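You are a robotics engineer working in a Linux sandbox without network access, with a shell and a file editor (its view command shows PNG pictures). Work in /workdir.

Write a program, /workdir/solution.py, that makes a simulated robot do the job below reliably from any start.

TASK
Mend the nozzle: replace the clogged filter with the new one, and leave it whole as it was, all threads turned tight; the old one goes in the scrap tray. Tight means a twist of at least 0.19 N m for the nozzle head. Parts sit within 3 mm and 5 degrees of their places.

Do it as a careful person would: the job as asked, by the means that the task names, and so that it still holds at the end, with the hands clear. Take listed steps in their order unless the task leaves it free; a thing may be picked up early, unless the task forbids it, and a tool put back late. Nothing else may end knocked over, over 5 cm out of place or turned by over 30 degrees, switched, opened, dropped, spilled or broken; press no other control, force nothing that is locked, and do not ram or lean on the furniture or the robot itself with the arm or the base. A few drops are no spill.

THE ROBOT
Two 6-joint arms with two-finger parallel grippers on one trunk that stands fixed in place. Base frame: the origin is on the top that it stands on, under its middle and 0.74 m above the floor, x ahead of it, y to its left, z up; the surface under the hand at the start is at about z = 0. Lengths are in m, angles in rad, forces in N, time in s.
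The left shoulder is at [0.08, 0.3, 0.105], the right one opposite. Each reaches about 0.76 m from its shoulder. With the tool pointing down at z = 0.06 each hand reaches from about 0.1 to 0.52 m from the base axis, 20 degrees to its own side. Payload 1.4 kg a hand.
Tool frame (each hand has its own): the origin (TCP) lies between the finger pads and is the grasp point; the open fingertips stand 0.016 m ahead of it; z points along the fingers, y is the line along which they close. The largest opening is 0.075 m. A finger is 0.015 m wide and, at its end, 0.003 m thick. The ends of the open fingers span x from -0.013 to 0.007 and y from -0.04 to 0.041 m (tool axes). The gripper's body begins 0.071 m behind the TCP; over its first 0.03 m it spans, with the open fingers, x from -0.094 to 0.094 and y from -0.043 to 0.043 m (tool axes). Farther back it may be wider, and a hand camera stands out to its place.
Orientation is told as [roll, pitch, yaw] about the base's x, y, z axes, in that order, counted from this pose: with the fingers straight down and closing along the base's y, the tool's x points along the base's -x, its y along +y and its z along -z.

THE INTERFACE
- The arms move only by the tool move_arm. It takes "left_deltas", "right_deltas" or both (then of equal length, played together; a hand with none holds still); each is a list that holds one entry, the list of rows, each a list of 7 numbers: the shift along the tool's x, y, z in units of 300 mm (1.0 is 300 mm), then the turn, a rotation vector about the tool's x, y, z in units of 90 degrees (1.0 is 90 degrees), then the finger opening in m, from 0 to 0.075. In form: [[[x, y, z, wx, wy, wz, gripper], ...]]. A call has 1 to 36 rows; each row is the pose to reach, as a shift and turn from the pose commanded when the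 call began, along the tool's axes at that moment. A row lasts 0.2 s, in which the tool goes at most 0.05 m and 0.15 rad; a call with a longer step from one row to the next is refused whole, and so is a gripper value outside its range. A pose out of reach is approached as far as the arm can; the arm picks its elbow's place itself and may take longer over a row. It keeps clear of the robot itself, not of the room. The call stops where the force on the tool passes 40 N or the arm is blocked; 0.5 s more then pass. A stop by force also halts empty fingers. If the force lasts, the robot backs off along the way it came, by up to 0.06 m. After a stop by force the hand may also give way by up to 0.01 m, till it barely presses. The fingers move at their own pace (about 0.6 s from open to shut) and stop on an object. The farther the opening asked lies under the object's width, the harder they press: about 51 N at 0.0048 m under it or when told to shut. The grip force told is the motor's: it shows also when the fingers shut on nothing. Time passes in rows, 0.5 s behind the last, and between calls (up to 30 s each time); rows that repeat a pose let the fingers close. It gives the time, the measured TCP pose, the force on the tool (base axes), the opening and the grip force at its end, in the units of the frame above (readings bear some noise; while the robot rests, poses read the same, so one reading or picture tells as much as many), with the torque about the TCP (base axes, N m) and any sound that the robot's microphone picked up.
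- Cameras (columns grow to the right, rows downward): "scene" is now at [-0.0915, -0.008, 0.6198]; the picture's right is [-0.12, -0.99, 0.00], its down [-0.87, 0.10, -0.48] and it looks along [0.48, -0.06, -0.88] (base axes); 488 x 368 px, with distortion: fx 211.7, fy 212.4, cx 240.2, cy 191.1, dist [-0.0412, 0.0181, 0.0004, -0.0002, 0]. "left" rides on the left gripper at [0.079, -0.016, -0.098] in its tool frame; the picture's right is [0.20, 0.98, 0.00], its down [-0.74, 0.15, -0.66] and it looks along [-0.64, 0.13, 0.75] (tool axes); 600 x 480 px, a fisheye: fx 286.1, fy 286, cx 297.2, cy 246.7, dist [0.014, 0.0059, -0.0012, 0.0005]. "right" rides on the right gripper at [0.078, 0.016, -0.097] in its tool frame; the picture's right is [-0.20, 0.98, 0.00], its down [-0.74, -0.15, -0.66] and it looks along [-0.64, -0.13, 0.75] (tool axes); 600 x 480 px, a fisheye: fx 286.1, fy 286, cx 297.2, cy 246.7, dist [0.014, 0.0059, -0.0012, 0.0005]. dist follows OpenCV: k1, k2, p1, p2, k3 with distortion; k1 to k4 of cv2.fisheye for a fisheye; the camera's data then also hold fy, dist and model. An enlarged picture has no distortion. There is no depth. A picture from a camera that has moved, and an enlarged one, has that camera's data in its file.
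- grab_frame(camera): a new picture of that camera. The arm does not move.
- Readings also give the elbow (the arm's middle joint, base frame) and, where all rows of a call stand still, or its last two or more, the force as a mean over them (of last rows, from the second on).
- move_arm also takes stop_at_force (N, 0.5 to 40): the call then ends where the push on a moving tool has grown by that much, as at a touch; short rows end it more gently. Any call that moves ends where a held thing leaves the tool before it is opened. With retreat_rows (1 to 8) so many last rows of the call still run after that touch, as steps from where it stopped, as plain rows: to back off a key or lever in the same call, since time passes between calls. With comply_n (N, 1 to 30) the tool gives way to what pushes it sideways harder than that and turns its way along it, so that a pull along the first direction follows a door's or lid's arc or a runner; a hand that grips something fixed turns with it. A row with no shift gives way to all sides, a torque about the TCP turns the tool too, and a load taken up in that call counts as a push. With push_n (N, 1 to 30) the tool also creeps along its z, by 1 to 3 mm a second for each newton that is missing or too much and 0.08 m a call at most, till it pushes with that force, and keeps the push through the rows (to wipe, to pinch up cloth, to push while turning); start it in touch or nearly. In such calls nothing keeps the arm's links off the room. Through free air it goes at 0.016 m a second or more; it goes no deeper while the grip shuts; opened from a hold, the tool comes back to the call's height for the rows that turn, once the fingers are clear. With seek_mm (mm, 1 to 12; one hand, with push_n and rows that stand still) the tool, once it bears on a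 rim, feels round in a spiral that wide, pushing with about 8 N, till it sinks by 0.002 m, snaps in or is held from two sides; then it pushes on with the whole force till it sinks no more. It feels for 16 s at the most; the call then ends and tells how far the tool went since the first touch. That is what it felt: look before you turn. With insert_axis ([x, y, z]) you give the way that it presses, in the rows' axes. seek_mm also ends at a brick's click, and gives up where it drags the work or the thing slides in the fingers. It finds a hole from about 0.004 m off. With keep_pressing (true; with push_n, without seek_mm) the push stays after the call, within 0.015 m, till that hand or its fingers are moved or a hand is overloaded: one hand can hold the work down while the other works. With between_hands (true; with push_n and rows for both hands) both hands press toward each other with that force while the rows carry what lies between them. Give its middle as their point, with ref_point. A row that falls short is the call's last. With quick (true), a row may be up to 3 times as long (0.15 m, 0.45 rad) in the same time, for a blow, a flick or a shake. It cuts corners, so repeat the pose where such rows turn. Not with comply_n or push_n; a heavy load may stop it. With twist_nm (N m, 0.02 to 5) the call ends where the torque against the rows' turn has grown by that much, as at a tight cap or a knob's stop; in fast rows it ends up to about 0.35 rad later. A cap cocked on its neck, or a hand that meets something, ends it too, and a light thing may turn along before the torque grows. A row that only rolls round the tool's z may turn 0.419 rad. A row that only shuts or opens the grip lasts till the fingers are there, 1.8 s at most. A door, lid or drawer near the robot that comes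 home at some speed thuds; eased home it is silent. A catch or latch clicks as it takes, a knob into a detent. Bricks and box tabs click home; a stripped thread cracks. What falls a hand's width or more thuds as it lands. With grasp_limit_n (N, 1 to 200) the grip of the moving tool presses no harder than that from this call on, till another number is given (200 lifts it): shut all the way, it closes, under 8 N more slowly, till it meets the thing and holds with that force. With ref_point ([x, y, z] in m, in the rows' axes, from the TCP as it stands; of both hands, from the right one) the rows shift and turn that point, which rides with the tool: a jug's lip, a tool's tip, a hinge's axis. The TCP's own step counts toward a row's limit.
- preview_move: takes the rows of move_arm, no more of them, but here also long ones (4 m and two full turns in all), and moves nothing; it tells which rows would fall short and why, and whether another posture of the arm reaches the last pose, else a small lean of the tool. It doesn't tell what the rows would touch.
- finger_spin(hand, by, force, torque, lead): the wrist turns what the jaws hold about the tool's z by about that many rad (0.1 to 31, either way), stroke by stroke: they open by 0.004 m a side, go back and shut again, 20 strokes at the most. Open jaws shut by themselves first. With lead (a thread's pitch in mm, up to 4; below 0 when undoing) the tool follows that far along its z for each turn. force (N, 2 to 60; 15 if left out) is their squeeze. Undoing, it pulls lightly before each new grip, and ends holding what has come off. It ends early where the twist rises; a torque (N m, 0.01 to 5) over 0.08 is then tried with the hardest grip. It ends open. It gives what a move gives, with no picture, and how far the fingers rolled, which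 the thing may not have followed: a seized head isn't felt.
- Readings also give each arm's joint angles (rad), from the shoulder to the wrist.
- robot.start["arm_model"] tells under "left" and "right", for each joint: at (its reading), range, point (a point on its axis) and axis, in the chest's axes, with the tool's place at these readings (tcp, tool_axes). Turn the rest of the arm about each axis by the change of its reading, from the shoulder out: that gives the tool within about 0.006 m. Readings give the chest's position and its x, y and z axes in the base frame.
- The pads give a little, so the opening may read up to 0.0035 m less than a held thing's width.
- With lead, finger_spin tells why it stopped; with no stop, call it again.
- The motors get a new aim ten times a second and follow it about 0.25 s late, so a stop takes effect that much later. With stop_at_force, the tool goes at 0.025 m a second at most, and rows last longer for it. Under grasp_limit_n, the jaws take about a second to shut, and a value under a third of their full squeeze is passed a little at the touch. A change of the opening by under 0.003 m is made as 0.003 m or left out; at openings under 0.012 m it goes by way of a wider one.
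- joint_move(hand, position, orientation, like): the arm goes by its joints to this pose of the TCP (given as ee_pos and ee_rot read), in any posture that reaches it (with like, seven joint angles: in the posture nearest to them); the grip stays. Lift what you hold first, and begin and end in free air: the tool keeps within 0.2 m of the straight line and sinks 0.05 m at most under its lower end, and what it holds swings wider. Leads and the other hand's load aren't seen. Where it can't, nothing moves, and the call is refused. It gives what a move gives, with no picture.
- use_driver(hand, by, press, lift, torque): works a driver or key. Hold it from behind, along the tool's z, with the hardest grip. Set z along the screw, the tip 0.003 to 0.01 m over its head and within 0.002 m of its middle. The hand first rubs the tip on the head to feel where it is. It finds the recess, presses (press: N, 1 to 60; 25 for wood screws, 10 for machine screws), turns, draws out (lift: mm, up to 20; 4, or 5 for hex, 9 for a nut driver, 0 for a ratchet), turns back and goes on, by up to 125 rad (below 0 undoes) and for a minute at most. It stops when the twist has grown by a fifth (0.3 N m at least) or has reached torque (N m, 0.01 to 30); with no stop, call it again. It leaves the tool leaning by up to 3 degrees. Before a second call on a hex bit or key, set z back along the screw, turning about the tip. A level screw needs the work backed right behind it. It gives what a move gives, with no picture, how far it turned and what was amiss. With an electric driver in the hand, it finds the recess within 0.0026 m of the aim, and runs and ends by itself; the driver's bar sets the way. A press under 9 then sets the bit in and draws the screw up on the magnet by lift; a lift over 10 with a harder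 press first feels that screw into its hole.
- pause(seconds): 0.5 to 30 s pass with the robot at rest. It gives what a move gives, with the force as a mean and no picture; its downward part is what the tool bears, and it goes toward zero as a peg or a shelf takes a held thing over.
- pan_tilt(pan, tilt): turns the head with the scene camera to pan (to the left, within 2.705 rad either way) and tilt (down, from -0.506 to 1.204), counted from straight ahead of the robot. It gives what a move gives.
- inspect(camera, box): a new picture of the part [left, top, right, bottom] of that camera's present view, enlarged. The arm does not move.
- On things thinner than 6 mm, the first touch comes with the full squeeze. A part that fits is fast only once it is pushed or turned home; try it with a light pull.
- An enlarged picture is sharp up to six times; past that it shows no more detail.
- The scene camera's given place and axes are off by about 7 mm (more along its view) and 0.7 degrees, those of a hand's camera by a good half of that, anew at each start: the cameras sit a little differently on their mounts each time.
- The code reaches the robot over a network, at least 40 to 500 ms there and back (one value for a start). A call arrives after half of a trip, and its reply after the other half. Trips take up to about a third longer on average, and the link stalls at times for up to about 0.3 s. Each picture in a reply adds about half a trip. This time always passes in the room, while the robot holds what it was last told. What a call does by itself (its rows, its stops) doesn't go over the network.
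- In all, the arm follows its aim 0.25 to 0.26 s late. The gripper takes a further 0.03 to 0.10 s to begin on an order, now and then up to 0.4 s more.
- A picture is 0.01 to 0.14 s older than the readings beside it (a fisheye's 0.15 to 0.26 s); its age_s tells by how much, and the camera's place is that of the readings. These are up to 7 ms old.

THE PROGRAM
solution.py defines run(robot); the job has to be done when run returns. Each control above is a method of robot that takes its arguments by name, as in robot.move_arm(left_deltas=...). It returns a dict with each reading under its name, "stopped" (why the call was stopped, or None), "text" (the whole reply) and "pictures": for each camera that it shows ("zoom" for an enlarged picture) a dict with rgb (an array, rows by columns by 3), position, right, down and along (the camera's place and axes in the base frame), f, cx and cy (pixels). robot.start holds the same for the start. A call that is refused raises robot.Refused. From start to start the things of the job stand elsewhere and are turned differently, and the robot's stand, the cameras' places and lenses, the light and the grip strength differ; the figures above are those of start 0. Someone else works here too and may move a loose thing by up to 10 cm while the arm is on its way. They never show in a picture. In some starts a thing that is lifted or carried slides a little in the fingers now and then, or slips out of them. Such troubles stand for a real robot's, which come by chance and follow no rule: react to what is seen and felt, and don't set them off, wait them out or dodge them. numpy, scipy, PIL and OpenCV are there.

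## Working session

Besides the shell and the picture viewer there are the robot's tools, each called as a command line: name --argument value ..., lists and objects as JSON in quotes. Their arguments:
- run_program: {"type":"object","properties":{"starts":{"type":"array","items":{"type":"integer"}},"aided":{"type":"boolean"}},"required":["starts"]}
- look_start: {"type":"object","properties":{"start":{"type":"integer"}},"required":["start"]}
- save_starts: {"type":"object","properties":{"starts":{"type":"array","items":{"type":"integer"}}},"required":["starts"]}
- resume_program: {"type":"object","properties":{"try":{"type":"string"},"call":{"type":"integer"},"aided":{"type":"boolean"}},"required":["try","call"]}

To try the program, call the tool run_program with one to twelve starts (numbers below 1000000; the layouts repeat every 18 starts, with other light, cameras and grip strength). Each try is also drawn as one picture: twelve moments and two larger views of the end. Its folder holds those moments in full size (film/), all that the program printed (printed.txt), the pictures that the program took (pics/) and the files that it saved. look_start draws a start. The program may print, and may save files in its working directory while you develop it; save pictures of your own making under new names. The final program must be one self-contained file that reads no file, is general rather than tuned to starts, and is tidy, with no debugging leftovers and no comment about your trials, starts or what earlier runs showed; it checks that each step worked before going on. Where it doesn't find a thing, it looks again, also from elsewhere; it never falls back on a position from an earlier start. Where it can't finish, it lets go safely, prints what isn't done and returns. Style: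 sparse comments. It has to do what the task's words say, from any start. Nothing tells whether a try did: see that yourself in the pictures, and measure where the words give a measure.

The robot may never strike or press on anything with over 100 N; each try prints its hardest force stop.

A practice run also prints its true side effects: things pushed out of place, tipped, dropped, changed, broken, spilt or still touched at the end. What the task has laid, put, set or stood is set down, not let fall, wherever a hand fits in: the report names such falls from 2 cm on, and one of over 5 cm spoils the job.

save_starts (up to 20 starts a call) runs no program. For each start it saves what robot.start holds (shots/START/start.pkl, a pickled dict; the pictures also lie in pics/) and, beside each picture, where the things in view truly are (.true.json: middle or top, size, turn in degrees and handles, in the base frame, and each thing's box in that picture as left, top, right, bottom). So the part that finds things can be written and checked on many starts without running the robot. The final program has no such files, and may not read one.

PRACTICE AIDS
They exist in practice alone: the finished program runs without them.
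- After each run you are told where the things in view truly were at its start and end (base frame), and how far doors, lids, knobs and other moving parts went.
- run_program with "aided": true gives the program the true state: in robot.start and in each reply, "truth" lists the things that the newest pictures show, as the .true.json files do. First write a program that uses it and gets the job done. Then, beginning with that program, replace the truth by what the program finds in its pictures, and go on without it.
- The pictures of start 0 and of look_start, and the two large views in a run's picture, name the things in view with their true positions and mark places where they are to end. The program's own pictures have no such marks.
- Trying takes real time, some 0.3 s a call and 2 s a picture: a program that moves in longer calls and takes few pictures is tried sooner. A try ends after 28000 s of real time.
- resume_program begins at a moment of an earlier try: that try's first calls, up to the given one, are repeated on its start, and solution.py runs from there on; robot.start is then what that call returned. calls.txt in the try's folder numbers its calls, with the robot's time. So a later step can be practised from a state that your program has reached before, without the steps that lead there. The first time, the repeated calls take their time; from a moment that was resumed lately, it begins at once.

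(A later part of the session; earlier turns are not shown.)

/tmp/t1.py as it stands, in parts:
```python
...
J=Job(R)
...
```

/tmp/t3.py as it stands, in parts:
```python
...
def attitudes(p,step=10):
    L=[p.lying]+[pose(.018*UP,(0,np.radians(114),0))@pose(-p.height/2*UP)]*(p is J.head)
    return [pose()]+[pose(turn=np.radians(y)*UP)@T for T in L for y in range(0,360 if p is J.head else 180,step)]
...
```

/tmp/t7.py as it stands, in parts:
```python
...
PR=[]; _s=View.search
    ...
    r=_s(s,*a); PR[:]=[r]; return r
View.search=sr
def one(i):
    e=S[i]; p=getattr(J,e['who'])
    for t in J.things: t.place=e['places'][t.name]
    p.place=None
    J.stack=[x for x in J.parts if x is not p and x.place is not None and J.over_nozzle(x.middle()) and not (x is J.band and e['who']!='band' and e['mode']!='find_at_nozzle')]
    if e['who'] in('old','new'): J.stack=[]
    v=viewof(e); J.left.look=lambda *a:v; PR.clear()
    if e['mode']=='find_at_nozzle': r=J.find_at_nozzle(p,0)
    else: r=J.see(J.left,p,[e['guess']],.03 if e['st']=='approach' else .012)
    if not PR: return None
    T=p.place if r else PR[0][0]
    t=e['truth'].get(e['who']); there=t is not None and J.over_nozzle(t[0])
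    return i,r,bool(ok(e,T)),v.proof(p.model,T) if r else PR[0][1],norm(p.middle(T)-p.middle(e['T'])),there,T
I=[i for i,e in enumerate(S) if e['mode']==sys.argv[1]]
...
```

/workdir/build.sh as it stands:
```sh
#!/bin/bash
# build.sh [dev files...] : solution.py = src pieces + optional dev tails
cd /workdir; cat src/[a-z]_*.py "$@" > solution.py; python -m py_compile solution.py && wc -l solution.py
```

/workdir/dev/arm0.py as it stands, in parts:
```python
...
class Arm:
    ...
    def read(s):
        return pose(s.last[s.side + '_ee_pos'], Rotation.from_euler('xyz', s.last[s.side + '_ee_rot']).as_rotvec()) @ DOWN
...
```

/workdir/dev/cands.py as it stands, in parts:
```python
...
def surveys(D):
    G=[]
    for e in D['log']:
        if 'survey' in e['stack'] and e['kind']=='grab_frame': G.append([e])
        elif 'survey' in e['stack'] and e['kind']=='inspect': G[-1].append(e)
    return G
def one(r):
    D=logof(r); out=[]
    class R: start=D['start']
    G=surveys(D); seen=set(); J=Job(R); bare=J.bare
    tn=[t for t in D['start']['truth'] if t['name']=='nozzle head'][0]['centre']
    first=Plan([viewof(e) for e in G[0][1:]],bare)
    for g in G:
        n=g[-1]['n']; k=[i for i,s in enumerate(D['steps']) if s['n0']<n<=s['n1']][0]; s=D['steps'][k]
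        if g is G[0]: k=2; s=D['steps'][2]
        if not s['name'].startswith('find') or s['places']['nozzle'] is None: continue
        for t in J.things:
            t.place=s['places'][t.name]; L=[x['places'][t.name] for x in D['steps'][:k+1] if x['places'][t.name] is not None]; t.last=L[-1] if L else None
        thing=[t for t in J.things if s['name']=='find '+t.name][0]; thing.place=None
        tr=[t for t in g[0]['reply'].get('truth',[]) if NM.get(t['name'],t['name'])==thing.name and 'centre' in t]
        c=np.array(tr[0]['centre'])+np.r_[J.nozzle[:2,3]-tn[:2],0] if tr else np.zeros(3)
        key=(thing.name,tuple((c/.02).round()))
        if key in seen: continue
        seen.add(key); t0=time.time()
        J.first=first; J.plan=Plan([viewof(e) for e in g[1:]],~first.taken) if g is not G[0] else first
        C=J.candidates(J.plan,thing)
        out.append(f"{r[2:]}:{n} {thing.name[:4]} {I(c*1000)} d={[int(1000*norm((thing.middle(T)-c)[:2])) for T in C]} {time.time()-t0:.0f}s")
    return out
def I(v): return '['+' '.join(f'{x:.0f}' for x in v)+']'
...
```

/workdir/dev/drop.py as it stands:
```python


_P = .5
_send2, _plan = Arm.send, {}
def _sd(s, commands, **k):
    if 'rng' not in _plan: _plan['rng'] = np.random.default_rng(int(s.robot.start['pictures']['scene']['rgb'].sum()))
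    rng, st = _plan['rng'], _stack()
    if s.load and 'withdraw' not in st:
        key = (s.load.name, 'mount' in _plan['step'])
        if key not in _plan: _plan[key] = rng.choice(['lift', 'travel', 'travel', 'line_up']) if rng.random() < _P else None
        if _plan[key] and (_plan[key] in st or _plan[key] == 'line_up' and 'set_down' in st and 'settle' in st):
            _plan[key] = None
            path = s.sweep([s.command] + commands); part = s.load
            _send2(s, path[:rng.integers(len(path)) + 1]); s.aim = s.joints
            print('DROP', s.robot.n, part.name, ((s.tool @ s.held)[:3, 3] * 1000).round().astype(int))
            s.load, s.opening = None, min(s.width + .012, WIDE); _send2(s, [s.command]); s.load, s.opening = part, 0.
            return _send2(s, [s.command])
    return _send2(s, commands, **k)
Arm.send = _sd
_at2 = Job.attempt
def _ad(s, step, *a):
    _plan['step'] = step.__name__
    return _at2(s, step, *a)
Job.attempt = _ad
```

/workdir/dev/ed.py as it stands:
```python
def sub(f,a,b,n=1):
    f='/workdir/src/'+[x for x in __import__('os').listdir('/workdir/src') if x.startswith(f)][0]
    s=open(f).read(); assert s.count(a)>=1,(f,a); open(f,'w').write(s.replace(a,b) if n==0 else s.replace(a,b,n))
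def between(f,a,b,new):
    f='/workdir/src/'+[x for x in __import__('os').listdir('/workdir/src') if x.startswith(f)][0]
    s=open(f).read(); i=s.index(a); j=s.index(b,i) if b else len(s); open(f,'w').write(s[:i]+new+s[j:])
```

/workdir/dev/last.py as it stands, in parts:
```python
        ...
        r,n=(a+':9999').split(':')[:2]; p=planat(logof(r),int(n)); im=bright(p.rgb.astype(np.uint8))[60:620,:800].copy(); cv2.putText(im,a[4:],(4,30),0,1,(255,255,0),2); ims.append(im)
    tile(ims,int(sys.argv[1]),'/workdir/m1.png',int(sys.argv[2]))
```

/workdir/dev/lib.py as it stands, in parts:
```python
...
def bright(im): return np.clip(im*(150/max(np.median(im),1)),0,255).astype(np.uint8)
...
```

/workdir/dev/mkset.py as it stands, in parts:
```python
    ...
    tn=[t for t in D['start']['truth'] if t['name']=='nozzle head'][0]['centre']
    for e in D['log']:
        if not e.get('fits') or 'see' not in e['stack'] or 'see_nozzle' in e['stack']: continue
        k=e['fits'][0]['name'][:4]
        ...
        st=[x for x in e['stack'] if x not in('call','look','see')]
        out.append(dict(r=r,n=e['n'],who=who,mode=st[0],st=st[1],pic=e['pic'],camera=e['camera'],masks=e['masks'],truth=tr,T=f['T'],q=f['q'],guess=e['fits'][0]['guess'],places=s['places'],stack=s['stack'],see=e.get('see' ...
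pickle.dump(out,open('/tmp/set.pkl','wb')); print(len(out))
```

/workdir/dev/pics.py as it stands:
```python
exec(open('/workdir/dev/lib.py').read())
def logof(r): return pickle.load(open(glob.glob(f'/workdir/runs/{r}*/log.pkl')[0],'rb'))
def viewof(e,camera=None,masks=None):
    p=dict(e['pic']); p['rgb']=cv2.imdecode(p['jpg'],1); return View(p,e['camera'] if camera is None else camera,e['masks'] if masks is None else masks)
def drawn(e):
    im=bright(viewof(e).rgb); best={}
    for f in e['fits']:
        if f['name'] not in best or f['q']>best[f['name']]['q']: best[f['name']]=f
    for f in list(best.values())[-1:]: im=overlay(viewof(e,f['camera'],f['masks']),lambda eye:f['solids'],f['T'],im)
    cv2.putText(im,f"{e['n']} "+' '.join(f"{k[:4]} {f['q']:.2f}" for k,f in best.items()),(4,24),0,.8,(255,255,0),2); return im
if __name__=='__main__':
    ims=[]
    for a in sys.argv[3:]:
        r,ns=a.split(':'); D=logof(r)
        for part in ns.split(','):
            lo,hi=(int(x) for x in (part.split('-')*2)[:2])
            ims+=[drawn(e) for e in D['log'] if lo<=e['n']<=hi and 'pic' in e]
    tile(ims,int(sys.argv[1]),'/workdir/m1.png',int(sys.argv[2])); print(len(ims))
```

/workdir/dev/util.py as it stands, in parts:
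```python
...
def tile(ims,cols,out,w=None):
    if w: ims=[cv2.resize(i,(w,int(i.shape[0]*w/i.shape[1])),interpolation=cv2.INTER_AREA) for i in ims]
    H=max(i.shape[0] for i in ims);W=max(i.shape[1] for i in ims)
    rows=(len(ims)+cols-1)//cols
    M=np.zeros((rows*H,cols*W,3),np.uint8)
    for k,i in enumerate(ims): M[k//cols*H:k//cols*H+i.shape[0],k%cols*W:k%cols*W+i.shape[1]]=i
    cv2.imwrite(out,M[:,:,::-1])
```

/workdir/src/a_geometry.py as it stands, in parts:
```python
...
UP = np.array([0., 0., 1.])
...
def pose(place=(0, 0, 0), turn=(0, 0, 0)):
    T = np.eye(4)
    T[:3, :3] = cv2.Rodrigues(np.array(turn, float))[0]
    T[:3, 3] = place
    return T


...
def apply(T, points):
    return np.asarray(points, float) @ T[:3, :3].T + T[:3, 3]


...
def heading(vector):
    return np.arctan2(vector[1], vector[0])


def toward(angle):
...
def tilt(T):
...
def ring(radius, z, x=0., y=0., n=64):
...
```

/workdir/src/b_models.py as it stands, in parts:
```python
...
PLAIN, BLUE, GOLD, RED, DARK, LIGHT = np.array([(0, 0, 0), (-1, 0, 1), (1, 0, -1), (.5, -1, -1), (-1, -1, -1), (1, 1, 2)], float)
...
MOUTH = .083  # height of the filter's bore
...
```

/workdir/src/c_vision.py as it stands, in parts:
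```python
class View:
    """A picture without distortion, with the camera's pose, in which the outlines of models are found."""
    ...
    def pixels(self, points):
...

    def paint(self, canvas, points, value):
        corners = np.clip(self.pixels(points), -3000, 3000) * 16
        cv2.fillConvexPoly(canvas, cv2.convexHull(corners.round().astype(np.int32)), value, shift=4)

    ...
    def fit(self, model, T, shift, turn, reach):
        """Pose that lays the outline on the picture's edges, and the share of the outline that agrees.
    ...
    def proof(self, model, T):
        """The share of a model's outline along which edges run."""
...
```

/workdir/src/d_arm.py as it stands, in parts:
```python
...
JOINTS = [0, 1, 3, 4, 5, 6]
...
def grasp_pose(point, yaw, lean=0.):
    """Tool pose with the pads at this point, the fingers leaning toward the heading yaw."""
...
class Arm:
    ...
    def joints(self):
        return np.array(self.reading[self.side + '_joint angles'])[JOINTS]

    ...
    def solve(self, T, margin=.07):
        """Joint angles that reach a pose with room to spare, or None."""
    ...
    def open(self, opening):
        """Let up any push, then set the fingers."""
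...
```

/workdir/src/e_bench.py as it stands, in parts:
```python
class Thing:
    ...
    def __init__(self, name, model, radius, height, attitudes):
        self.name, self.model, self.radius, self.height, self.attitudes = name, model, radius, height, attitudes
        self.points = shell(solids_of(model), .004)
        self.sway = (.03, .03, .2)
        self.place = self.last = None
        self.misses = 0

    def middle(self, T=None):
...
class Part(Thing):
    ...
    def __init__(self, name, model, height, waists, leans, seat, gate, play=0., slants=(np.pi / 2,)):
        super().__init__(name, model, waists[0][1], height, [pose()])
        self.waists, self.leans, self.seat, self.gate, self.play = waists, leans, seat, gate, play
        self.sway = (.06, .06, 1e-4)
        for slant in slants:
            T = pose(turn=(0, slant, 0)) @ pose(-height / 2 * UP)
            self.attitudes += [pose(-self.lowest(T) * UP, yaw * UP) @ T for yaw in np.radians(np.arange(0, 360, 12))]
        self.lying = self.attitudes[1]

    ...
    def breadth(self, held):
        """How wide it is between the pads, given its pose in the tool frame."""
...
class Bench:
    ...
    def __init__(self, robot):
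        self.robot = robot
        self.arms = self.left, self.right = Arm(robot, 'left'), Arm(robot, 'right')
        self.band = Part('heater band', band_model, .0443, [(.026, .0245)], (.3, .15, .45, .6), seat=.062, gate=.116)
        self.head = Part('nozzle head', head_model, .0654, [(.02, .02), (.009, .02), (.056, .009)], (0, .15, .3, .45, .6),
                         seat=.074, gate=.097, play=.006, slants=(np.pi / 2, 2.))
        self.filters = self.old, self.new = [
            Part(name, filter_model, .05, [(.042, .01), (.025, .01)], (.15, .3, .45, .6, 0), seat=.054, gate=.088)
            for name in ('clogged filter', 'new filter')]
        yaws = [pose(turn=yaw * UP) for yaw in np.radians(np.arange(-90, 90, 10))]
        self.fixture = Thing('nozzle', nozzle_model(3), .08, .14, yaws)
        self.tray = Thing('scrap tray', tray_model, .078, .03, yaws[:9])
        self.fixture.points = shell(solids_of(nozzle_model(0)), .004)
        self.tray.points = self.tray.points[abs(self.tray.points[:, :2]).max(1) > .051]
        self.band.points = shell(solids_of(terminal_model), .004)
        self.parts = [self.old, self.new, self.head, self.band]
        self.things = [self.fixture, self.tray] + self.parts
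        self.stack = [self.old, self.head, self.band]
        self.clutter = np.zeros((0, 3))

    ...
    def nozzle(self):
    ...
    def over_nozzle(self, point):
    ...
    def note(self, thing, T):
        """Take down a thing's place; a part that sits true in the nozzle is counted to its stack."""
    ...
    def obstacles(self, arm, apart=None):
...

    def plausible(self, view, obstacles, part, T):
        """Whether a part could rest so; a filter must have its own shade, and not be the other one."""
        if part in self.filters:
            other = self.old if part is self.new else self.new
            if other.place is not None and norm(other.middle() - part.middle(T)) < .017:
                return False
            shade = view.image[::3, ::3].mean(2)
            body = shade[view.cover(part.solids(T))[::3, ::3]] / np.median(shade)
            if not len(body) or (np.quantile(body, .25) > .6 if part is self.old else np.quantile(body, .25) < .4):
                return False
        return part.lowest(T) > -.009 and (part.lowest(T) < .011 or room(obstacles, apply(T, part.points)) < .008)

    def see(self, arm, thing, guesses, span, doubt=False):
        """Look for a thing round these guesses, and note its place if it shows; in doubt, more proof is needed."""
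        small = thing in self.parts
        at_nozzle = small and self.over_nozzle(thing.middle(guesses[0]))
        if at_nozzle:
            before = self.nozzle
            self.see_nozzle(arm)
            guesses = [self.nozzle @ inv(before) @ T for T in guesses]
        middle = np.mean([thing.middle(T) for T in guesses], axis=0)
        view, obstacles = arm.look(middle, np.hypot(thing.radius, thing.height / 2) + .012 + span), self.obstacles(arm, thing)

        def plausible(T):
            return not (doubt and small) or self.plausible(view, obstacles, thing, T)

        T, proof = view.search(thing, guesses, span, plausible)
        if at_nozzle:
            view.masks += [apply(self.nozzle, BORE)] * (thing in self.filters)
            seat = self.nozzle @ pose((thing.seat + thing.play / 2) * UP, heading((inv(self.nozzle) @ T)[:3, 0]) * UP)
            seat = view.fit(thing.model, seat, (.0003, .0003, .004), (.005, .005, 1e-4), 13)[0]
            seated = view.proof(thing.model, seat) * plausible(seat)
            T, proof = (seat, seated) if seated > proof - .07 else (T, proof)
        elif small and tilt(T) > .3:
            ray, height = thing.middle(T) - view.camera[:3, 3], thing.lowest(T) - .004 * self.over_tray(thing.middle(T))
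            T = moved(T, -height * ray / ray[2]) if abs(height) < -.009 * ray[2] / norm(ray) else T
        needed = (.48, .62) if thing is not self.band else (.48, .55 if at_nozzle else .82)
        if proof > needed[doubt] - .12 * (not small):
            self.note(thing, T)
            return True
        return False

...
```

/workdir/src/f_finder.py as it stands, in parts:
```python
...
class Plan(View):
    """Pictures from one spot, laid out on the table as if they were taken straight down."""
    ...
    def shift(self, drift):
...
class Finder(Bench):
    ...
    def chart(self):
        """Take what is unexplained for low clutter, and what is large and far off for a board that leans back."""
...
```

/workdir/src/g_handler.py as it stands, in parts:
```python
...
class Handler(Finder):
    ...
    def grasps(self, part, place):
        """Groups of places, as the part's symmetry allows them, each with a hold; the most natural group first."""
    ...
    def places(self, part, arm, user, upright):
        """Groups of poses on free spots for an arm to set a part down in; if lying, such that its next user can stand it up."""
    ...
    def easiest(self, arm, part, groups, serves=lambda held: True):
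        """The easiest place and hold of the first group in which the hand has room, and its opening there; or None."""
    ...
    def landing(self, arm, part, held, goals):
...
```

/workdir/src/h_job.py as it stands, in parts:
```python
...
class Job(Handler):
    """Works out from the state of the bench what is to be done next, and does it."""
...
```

```bash
cd /workdir && python - <<'E'
s=open('dev/mkset.py').read()
s=s.replace("    for e in D['log']:\n","    noz=None\n    for e in D['log']:\n        if e.get('fits') and 'see_nozzle' in e['stack']: noz=max(e['fits'],key=lambda f:f['q'])['T']\n")
s=s.replace("see=e.get('see')","see=e.get('see'),noz=noz")
open('dev/mkset.py','w').write(s)
s=open('/tmp/t7.py').read()
s=s.replace("    p.place=None\n","    p.place=None\n    if e['noz'] is not None: J.fixture.place=e['noz']\n")
s=s.replace("v.proof(p.model,T) if r else PR[0][1]","max(PR[0][1],LP[0]) if J.over_nozzle(p.middle(T)) else PR[0][1]")
s=s.replace("View.search=sr","View.search=sr; LP=[0]; _p=View.proof\ndef pr(s,*a):\n    LP[0]=_p(s,*a); return LP[0]\nView.proof=pr")
open('/tmp/t7.py','w').write(s)
E
python dev/mkset.py 021 022; OMP_NUM_THREADS=1 timeout 200 python /tmp/t7.py confirm | grep noz; (OMP_NUM_THREADS=1 python /tmp/t7.py find_at_nozzle > /tmp/fan.txt 2>&1 &) ; sleep 360; cat /tmp/fan.txt
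```

```text
1185
band noz accepted ok 55 med 0.64 0.53(2/31:433) 0.59(1/30:436) 0.59(2/26:40) 0.59(1/26:40) moved [0.1 0.3 1.2]
head noz accepted ok 50 med 0.82 0.72(2/31:95) 0.72(1/19:73) 0.74(2/20:78) 0.74(2/28:68) moved [0.4 0.6 0.9]
head noz refused wrong 5 med 0.45 0.46(2/18:80) 0.45(2/18:91) 0.45(2/18:76) 0.34(2/18:97) moved [29.1 30.1 30.1]
new noz accepted ok 7 med 0.76 0.72(1/47:220) 0.74(1/26:198) 0.75(1/30:217) 0.76(2/28:217) moved [0.1 0.7 0.7]
old noz accepted ok 20 med 0.90 0.74(2/31:166) 0.81(2/28:139) 0.84(2/34:137) 0.86(1/30:145) moved [0.2 0.8 1.4]
band noz accepted ok 2 med 0.93 0.66(2/32:53) 0.93(2/18:54) moved [28.9 51.7 57.4]
band off refused wrong 9 med 0.22 0.39(1/19:427) 0.30(2/21:71) 0.24(2/26:54) 0.23(2/28:398) moved [14.7 23.7 38.4]
head noz accepted ok 1 med 0.85 0.85(2/33:125) moved [0.9 0.9 0.9]
head noz refused wrong 2 med 0.29 0.39(2/18:101) 0.29(2/18:174) moved [31.6 38.5 40.3]
head off refused wrong 8 med 0.39 0.44(2/28:234) 0.40(2/32:276) 0.40(2/26:138) 0.39(1/22:236) moved [11.5 19.5 20.4]
new noz accepted ok 2 med 0.90 0.73(2/31:218) 0.90(2/32:204) moved [0.1 0.2 0.2]
new off refused wrong 5 med 0.53 0.56(2/20:696) 0.55(2/20:720) 0.53(2/21:212) 0.52(2/21:272) moved [ 6.5 12.9 16.3]
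old off accepted wrong 1 med 0.66 0.66(2/33:182) moved [10.9 10.9 10.9]
old off refused wrong 8 med 0.52 0.60(2/20:237) 0.56(2/34:157) 0.56(2/20:167) 0.54(2/34:244) moved [14.  22.6 23.3]
```

```bash
cd /workdir && cat > /tmp/t8.py <<'E'
exec(open('/tmp/t1.py').read().split("if __name__=='__main__':\n    C")[0])
C=collections.defaultdict(list)
for e in S:
    if e['who'] in('old','new') and e['noz'] is not None and (e['mode']=='find_at_nozzle' or J.old.middle(e['T'])[2]>.065):
        v=viewof(e); J.fixture.place=e['noz']
        there=any(J.over_nozzle(t[0]) for k,t in e['truth'].items())
        o=[]
        for r,col in ((.011,PLAIN),(.011,DARK),(.0105,DARK)):
            m=lambda eye:[(ring(r,MOUTH),col)]
            T=v.fit(m,e['noz'],(.0007,.0007,.001),1e-3,6)[0]; o.append(v.proof(m,T))
        C[there,e['mode']].append(o)
np.set_printoptions(precision=2,suppress=True)
for k in C: print(k,len(C[k]),*np.percentile(C[k],(0,10,50,90,100),axis=0).T)
E
python /tmp/t8.py
```

```text
(True, 'confirm') 54 [0. 0. 0. 0. 0.] [0. 0. 0. 0. 0.] [0. 0. 0. 0. 0.]
(False, 'find_at_nozzle') 40 [0. 0. 0. 0. 0.] [0. 0. 0. 0. 0.] [0. 0. 0. 0. 0.]
(False, 'confirm') 5 [0.   0.14 0.36 0.48 0.54] [0.   0.08 0.32 0.42 0.49] [0.   0.06 0.27 0.44 0.53]
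(True, 'find_at_nozzle') 2 [0. 0. 0. 0. 0.] [0. 0. 0. 0. 0.] [0. 0. 0. 0. 0.]
```

```bash
cd /workdir && sed -i "s/masks=e\['masks'\],truth/masks=e['masks'][:2],truth/" dev/mkset.py && python dev/mkset.py 021 022 && python /tmp/t8.py
```

```text
1185
(True, 'confirm') 54 [0.04 0.44 0.53 0.68 0.71] [0.03 0.47 0.53 0.67 0.7 ] [0.02 0.07 0.16 0.41 0.5 ]
(False, 'find_at_nozzle') 40 [0.39 0.61 0.64 0.69 0.69] [0.41 0.49 0.52 0.54 0.56] [0.3  0.37 0.56 0.76 0.79]
(False, 'confirm') 5 [0.35 0.35 0.39 0.51 0.54] [0.2  0.25 0.33 0.46 0.49] [0.15 0.19 0.31 0.47 0.53]
(True, 'find_at_nozzle') 2 [0.51 0.51 0.52 0.53 0.53] [0.51 0.51 0.51 0.51 0.51] [0.38 0.39 0.4  0.41 0.41]
```

```bash
cd /workdir && cat > /tmp/t9.py <<'E'
exec(open('/tmp/t1.py').read().split("if __name__=='__main__':\n    C")[0])
ims=[]
for key in '2/33:182 2/20:237 2/20:696 2/21:212 2/31:218 2/32:204 2/31:166 2/28:139'.split():
    e=[e for e in S if f"{e['r'][2:]}:{e['n']}".replace('_start','/')==key][0]; v=viewof(e)
    u=v.pixels(apply(e['noz'],MOUTH*UP)).astype(int); im=bright(v.rgb)
    for p in v.pixels(apply(e['noz'],ring(.011,MOUTH,n=24))): cv2.circle(im,tuple(p.astype(int)),1,(0,255,0),-1)
    ims.append(np.ascontiguousarray(np.pad(im,((150,150),(150,150),(0,0)))[u[1]:u[1]+300,u[0]:u[0]+300]))
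tile(ims,4,'/workdir/m1.png',300)
E
python /tmp/t9.py
```

```text
(no output)
```

View /workdir/m1.png

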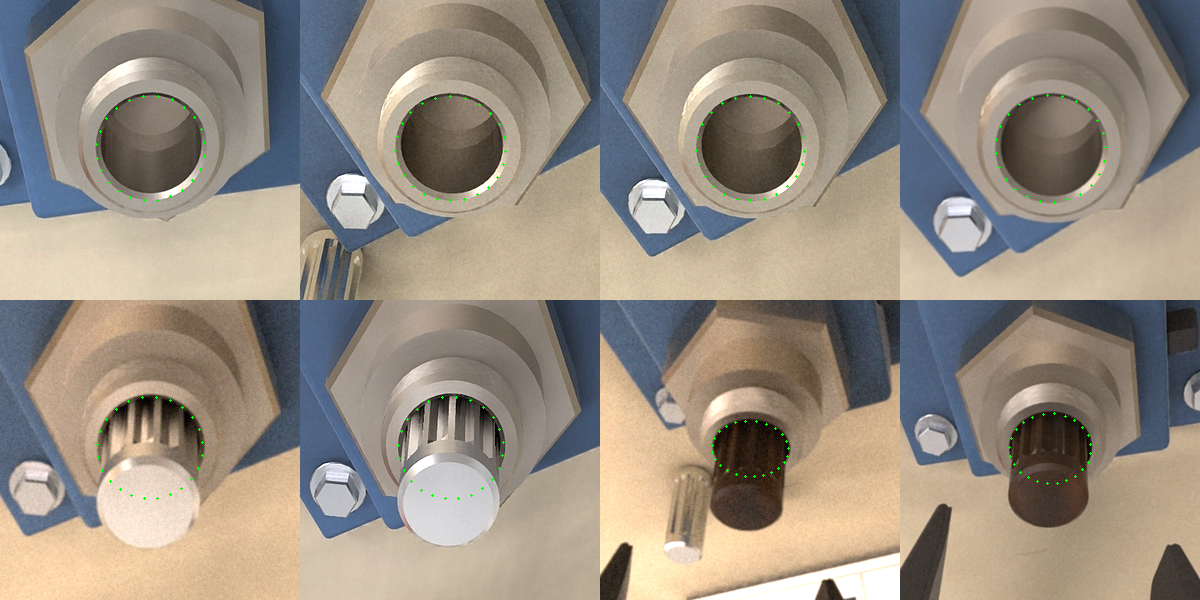

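```bash
cd /workdir && cat > /tmp/p3.py <<'E'
exec(open('/workdir/dev/ed.py').read())
sub('c',"    def paint(self","""    def shades(self, points):
        return cv2.remap(self.image, self.pixels(points)[None].astype(np.float32), None, cv2.INTER_LINEAR)[0].mean(1)

    def paint(self""")
sub('e',"    def plausible(self","""    def bore_empty(self, view):
        \"\"\"Whether the far side of the bore shows as a dark wall under a bright rim.\"\"\"
        away = heading(self.nozzle[:3, 3] - view.camera[:3, 3])
        arc = np.array([toward(away + angle) for angle in np.linspace(-.9, .9, 15)])
        wall, rim = (view.shades(apply(self.nozzle, MOUTH * UP) + radius * arc) for radius in (.0075, .012))
        return np.quantile(rim / (wall + 1), .2) > 1.5

    def plausible(self""")
sub('e',"""        def plausible(T):
            return not (doubt""","""        if at_nozzle and thing in self.filters and self.bore_empty(view):
            return False

        def plausible(T):
            return not (doubt""")
sub('e',"self.obstacles(arm, thing)\n\n        if at_nozzle","self.obstacles(arm, thing)\n        if at_nozzle")
E
python /tmp/p3.py; cat > /tmp/t8.py <<'E'
exec(open('/tmp/t1.py').read().split("if __name__=='__main__':\n    C")[0])
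C=collections.defaultdict(list)
for e in S:
    if e['who'] in('old','new') and e['noz'] is not None and (e['mode']=='find_at_nozzle' or J.old.middle(e['T'])[2]>.065):
        v=viewof(e); J.fixture.place=e['noz']
        there=''.join(k for k,t in e['truth'].items() if J.over_nozzle(t[0]))
        away = heading(J.nozzle[:3, 3] - v.camera[:3, 3]); arc = np.array([toward(away + angle) for angle in np.linspace(-.9, .9, 15)])
        wall, rim = (v.shades(apply(J.nozzle, MOUTH * UP) + radius * arc) for radius in (.0075, .012))
        C[there,e['mode']].append(np.quantile(rim/(wall+1),.2))
np.set_printoptions(precision=2,suppress=True)
for k in C: print(k,len(C[k]),np.percentile(C[k],(0,10,50,90,100),axis=0))
E
python /tmp/t8.py;  OMP_NUM_THREADS=1 timeout 200 python /tmp/t7.py confirm | grep noz
```

```text
('old', 'confirm') 40 [0.81 0.83 0.94 1.05 1.16]
('', 'find_at_nozzle') 40 [1.54 1.87 2.03 2.51 2.66]
('', 'confirm') 5 [0.54 0.64 1.02 1.36 1.51]
('new', 'confirm') 14 [0.72 0.75 0.91 1.   1.06]
('new', 'find_at_nozzle') 2 [1.01 1.01 1.01 1.01 1.01]
band noz accepted ok 55 med 0.64 0.53(2/31:433) 0.59(1/30:436) 0.59(2/26:40) 0.59(1/26:40) moved [0.1 0.3 1.2]
head noz accepted ok 50 med 0.82 0.72(2/31:95) 0.72(1/19:73) 0.74(2/20:78) 0.74(2/28:68) moved [0.4 0.6 0.9]
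head noz refused wrong 5 med 0.45 0.46(2/18:80) 0.45(2/18:91) 0.45(2/18:76) 0.34(2/18:97) moved [29.1 30.1 30.1]
new noz accepted ok 7 med 0.77 0.69(1/30:217) 0.69(1/47:220) 0.73(1/26:198) 0.77(2/28:217) moved [0.1 0.7 0.7]
old noz accepted ok 20 med 0.89 0.74(2/31:166) 0.75(2/28:139) 0.78(1/25:142) 0.82(1/23:137) moved [0.2 0.8 2.7]
```

```bash
cd /workdir && cat > /tmp/p4.py <<'E'
exec(open('/workdir/dev/ed.py').read())
sub('e',"(wall + 1), .2) > 1.5","(wall + 1), .2) > 1.35")
between('e',"        needed = (.48","            self.note(thing, T)","""        if proof > thing.proofs[doubt and not (at_nozzle and thing is self.band)]:
""")
sub('e',"        self.sway = (.03, .03, .2)\n","        self.sway = (.03, .03, .2)\n        self.proofs = (.36, .5)  # how much of its outline has to show where it is expected, and in doubt\n")
sub('e',"        self.sway = (.06, .06, 1e-4)\n","        self.sway, self.proofs = (.06, .06, 1e-4), (.5, .62)\n")
sub('e',"        yaws = [pose","        self.band.proofs, self.head.proofs = (.5, .82), (.58, .62)\n        yaws = [pose")
E
python /tmp/p4.py; cat > dev/mc.py <<'E'
exec(open('/workdir/dev/cands.py').read().split("def one(r)")[0])
def job(r,k=4):
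    D=logof(r)
    class R: start=D['start']
    J=Job(R); s=D['steps'][k]
    for t in J.things: t.place=s['places'][t.name]
    for a in J.arms:
        b=.8*np.sign(a.base[1]); q=a.solve(grasp_pose(a.base+.2*toward(b)+.16*UP,b,.1)); a.reading=dict(a.reading); v=np.zeros(7); v[JOINTS]=q; a.reading[a.side+'_joint angles']=v; a.aim=a.command=q
    J.first=J.plan=Plan([viewof(e) for e in surveys(D)[0][1:]],J.bare)
    J.plan.shift(J.nozzle[:3,3]*(1,1,0)-D['log'][15 if len(surveys(D)[0])==13 else 18].get('cands',[e for e in D['log'] if 'cands' in e][0]['cands'])[0][1][0][:3,3]*(1,1,0))
    J.chart()
    return J
def can(J,part):
    for upright in (True,False):
        for arm in J.arms:
            goals=J.places(part,arm,J.left,upright)
            c=J.easiest(arm,part,J.grasps(part,part.place),lambda held:J.landing(arm,part,held,goals))
            if c: return arm.side[0]+'UL'[not upright]+('' if part.breadth(c[1])==2*part.radius else 'x')
    return '--'
if __name__=='__main__':
    J=job(sys.argv[1]); part=getattr(J,sys.argv[2]); rng=np.random.default_rng(0)
    J.stack=[p for p in J.stack if J.parts.index(p)<J.parts.index(part) and part not in (J.old,J.new)]
    for p,o in ((J.band,(0,.2,0)),(J.head,(.1,.15,0))):
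        if p not in J.stack: p.place=pose(J.nozzle[:3,3]+o)
    if J.old not in J.stack: J.old.place=pose(J.tray.place[:3,3])
    import collections; C=collections.defaultdict(list); t0=time.time(); bad=[]; ob=J.obstacles(J.left,part); slow=0
    while time.time()-t0<float(sys.argv[3]):
        xy=J.nozzle[:2,3]+rng.normal(0,.1,2)
        T=pose((*xy,0))@part.attitudes[rng.integers(1,len(part.attitudes))]
        if xy[0]<.03: continue
        d=ob.query(apply(T,part.points))[0].min()
        if d<.003 or (abs(apply(inv(J.nozzle),part.middle(T)))[:2]<(.045,.065)).all() or ob.query(part.middle(T)+.003*UP)[0]<part.radius: continue
        if d>.012 and rng.random()<.8: continue
        part.place=T; t=time.time(); r=can(J,part); slow=max(slow,time.time()-t); C[min(int(d/.012),2),round(tilt(T),1)].append(r)
        if r=='--': bad.append(I(part.middle(T)*1000)+'%d'%np.degrees(heading(T[:3,2])))
    for k in sorted(C): print(sys.argv[2],k[0]*12,'mm',k[1],dict(collections.Counter(C[k])))
    print('nozzle',I(J.nozzle[:3,3]*1000),'slowest %.0f'%slow,*bad[:8])
E
export OMP_NUM_THREADS=1; (python dev/mc.py 022_start20 head 240 > /tmp/a.txt 2>&1 &); python dev/mc.py 022_start20 new 120;  python dev/mc.py 022_start20 band 120; sleep 20; cat /tmp/a.txt
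```

```text
Traceback (most recent call last):
  File "/workdir/dev/mc.py", line 35, in <module>
    if r=='--': bad.append(I(part.middle(T)*1000)+'%d'%np.degrees(heading(T[:3,2])))
                           ^
NameError: name 'I' is not definedTraceback (most recent call last):
  File "/workdir/dev/mc.py", line 35, in <module>
    if r=='--': bad.append(I(part.middle(T)*1000)+'%d'%np.degrees(heading(T[:3,2])))
                           ^
NameError: name 'I' is not defined
Traceback (most recent call last):
  File "/workdir/dev/mc.py", line 35, in <module>
    if r=='--': bad.append(I(part.middle(T)*1000)+'%d'%np.degrees(heading(T[:3,2])))
                           ^
NameError: name 'I' is not defined
```

```bash
cd /workdir && sed -i "2i def I(v): return '['+' '.join(f'{x:.0f}' for x in v)+']'" dev/mc.py; export OMP_NUM_THREADS=1; (python dev/mc.py 022_start20 head 240 > /tmp/a.txt 2>&1 &); python dev/mc.py 022_start20 new 120;  python dev/mc.py 022_start20 band 120; sleep 20; cat /tmp/a.txt
```

```text
new 0 mm 1.6 {'lL': 7, 'lU': 5, '--': 2, 'lLx': 1}
new 12 mm 1.6 {'lL': 4, 'lU': 2}
new 24 mm 1.6 {'rU': 1, 'lL': 1, 'lU': 1}
nozzle [269 107 1] slowest 15 [469 126 10]-96 [428 -19 10]59
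band 0 mm 1.6 {'lU': 9, 'lL': 6, '--': 2, 'lLx': 1}
band 12 mm 1.6 {'lLx': 2, 'lL': 1, 'lU': 1}
band 24 mm 1.6 {'lU': 11, 'rU': 2, 'lL': 4}
nozzle [269 107 1] slowest 13 [500 28 24]-156 [508 -62 24]0
head 0 mm 1.6 {'lL': 7, 'lU': 2, 'lLx': 2, '--': 1}
head 0 mm 2.0 {'--': 1, 'lL': 22}
head 12 mm 1.6 {'lL': 2, 'rU': 1}
head 12 mm 2.0 {'lL': 8}
head 24 mm 1.6 {'lL': 6, 'lU': 7, 'rU': 2}
head 24 mm 2.0 {'lL': 6}
nozzle [269 107 1] slowest 7 [152 281 19]84 [461 -34 20]-120
```

```bash
cd /workdir && ./build.sh dev/tail.py dev/drop.py
```

```text
1604 solution.py
```

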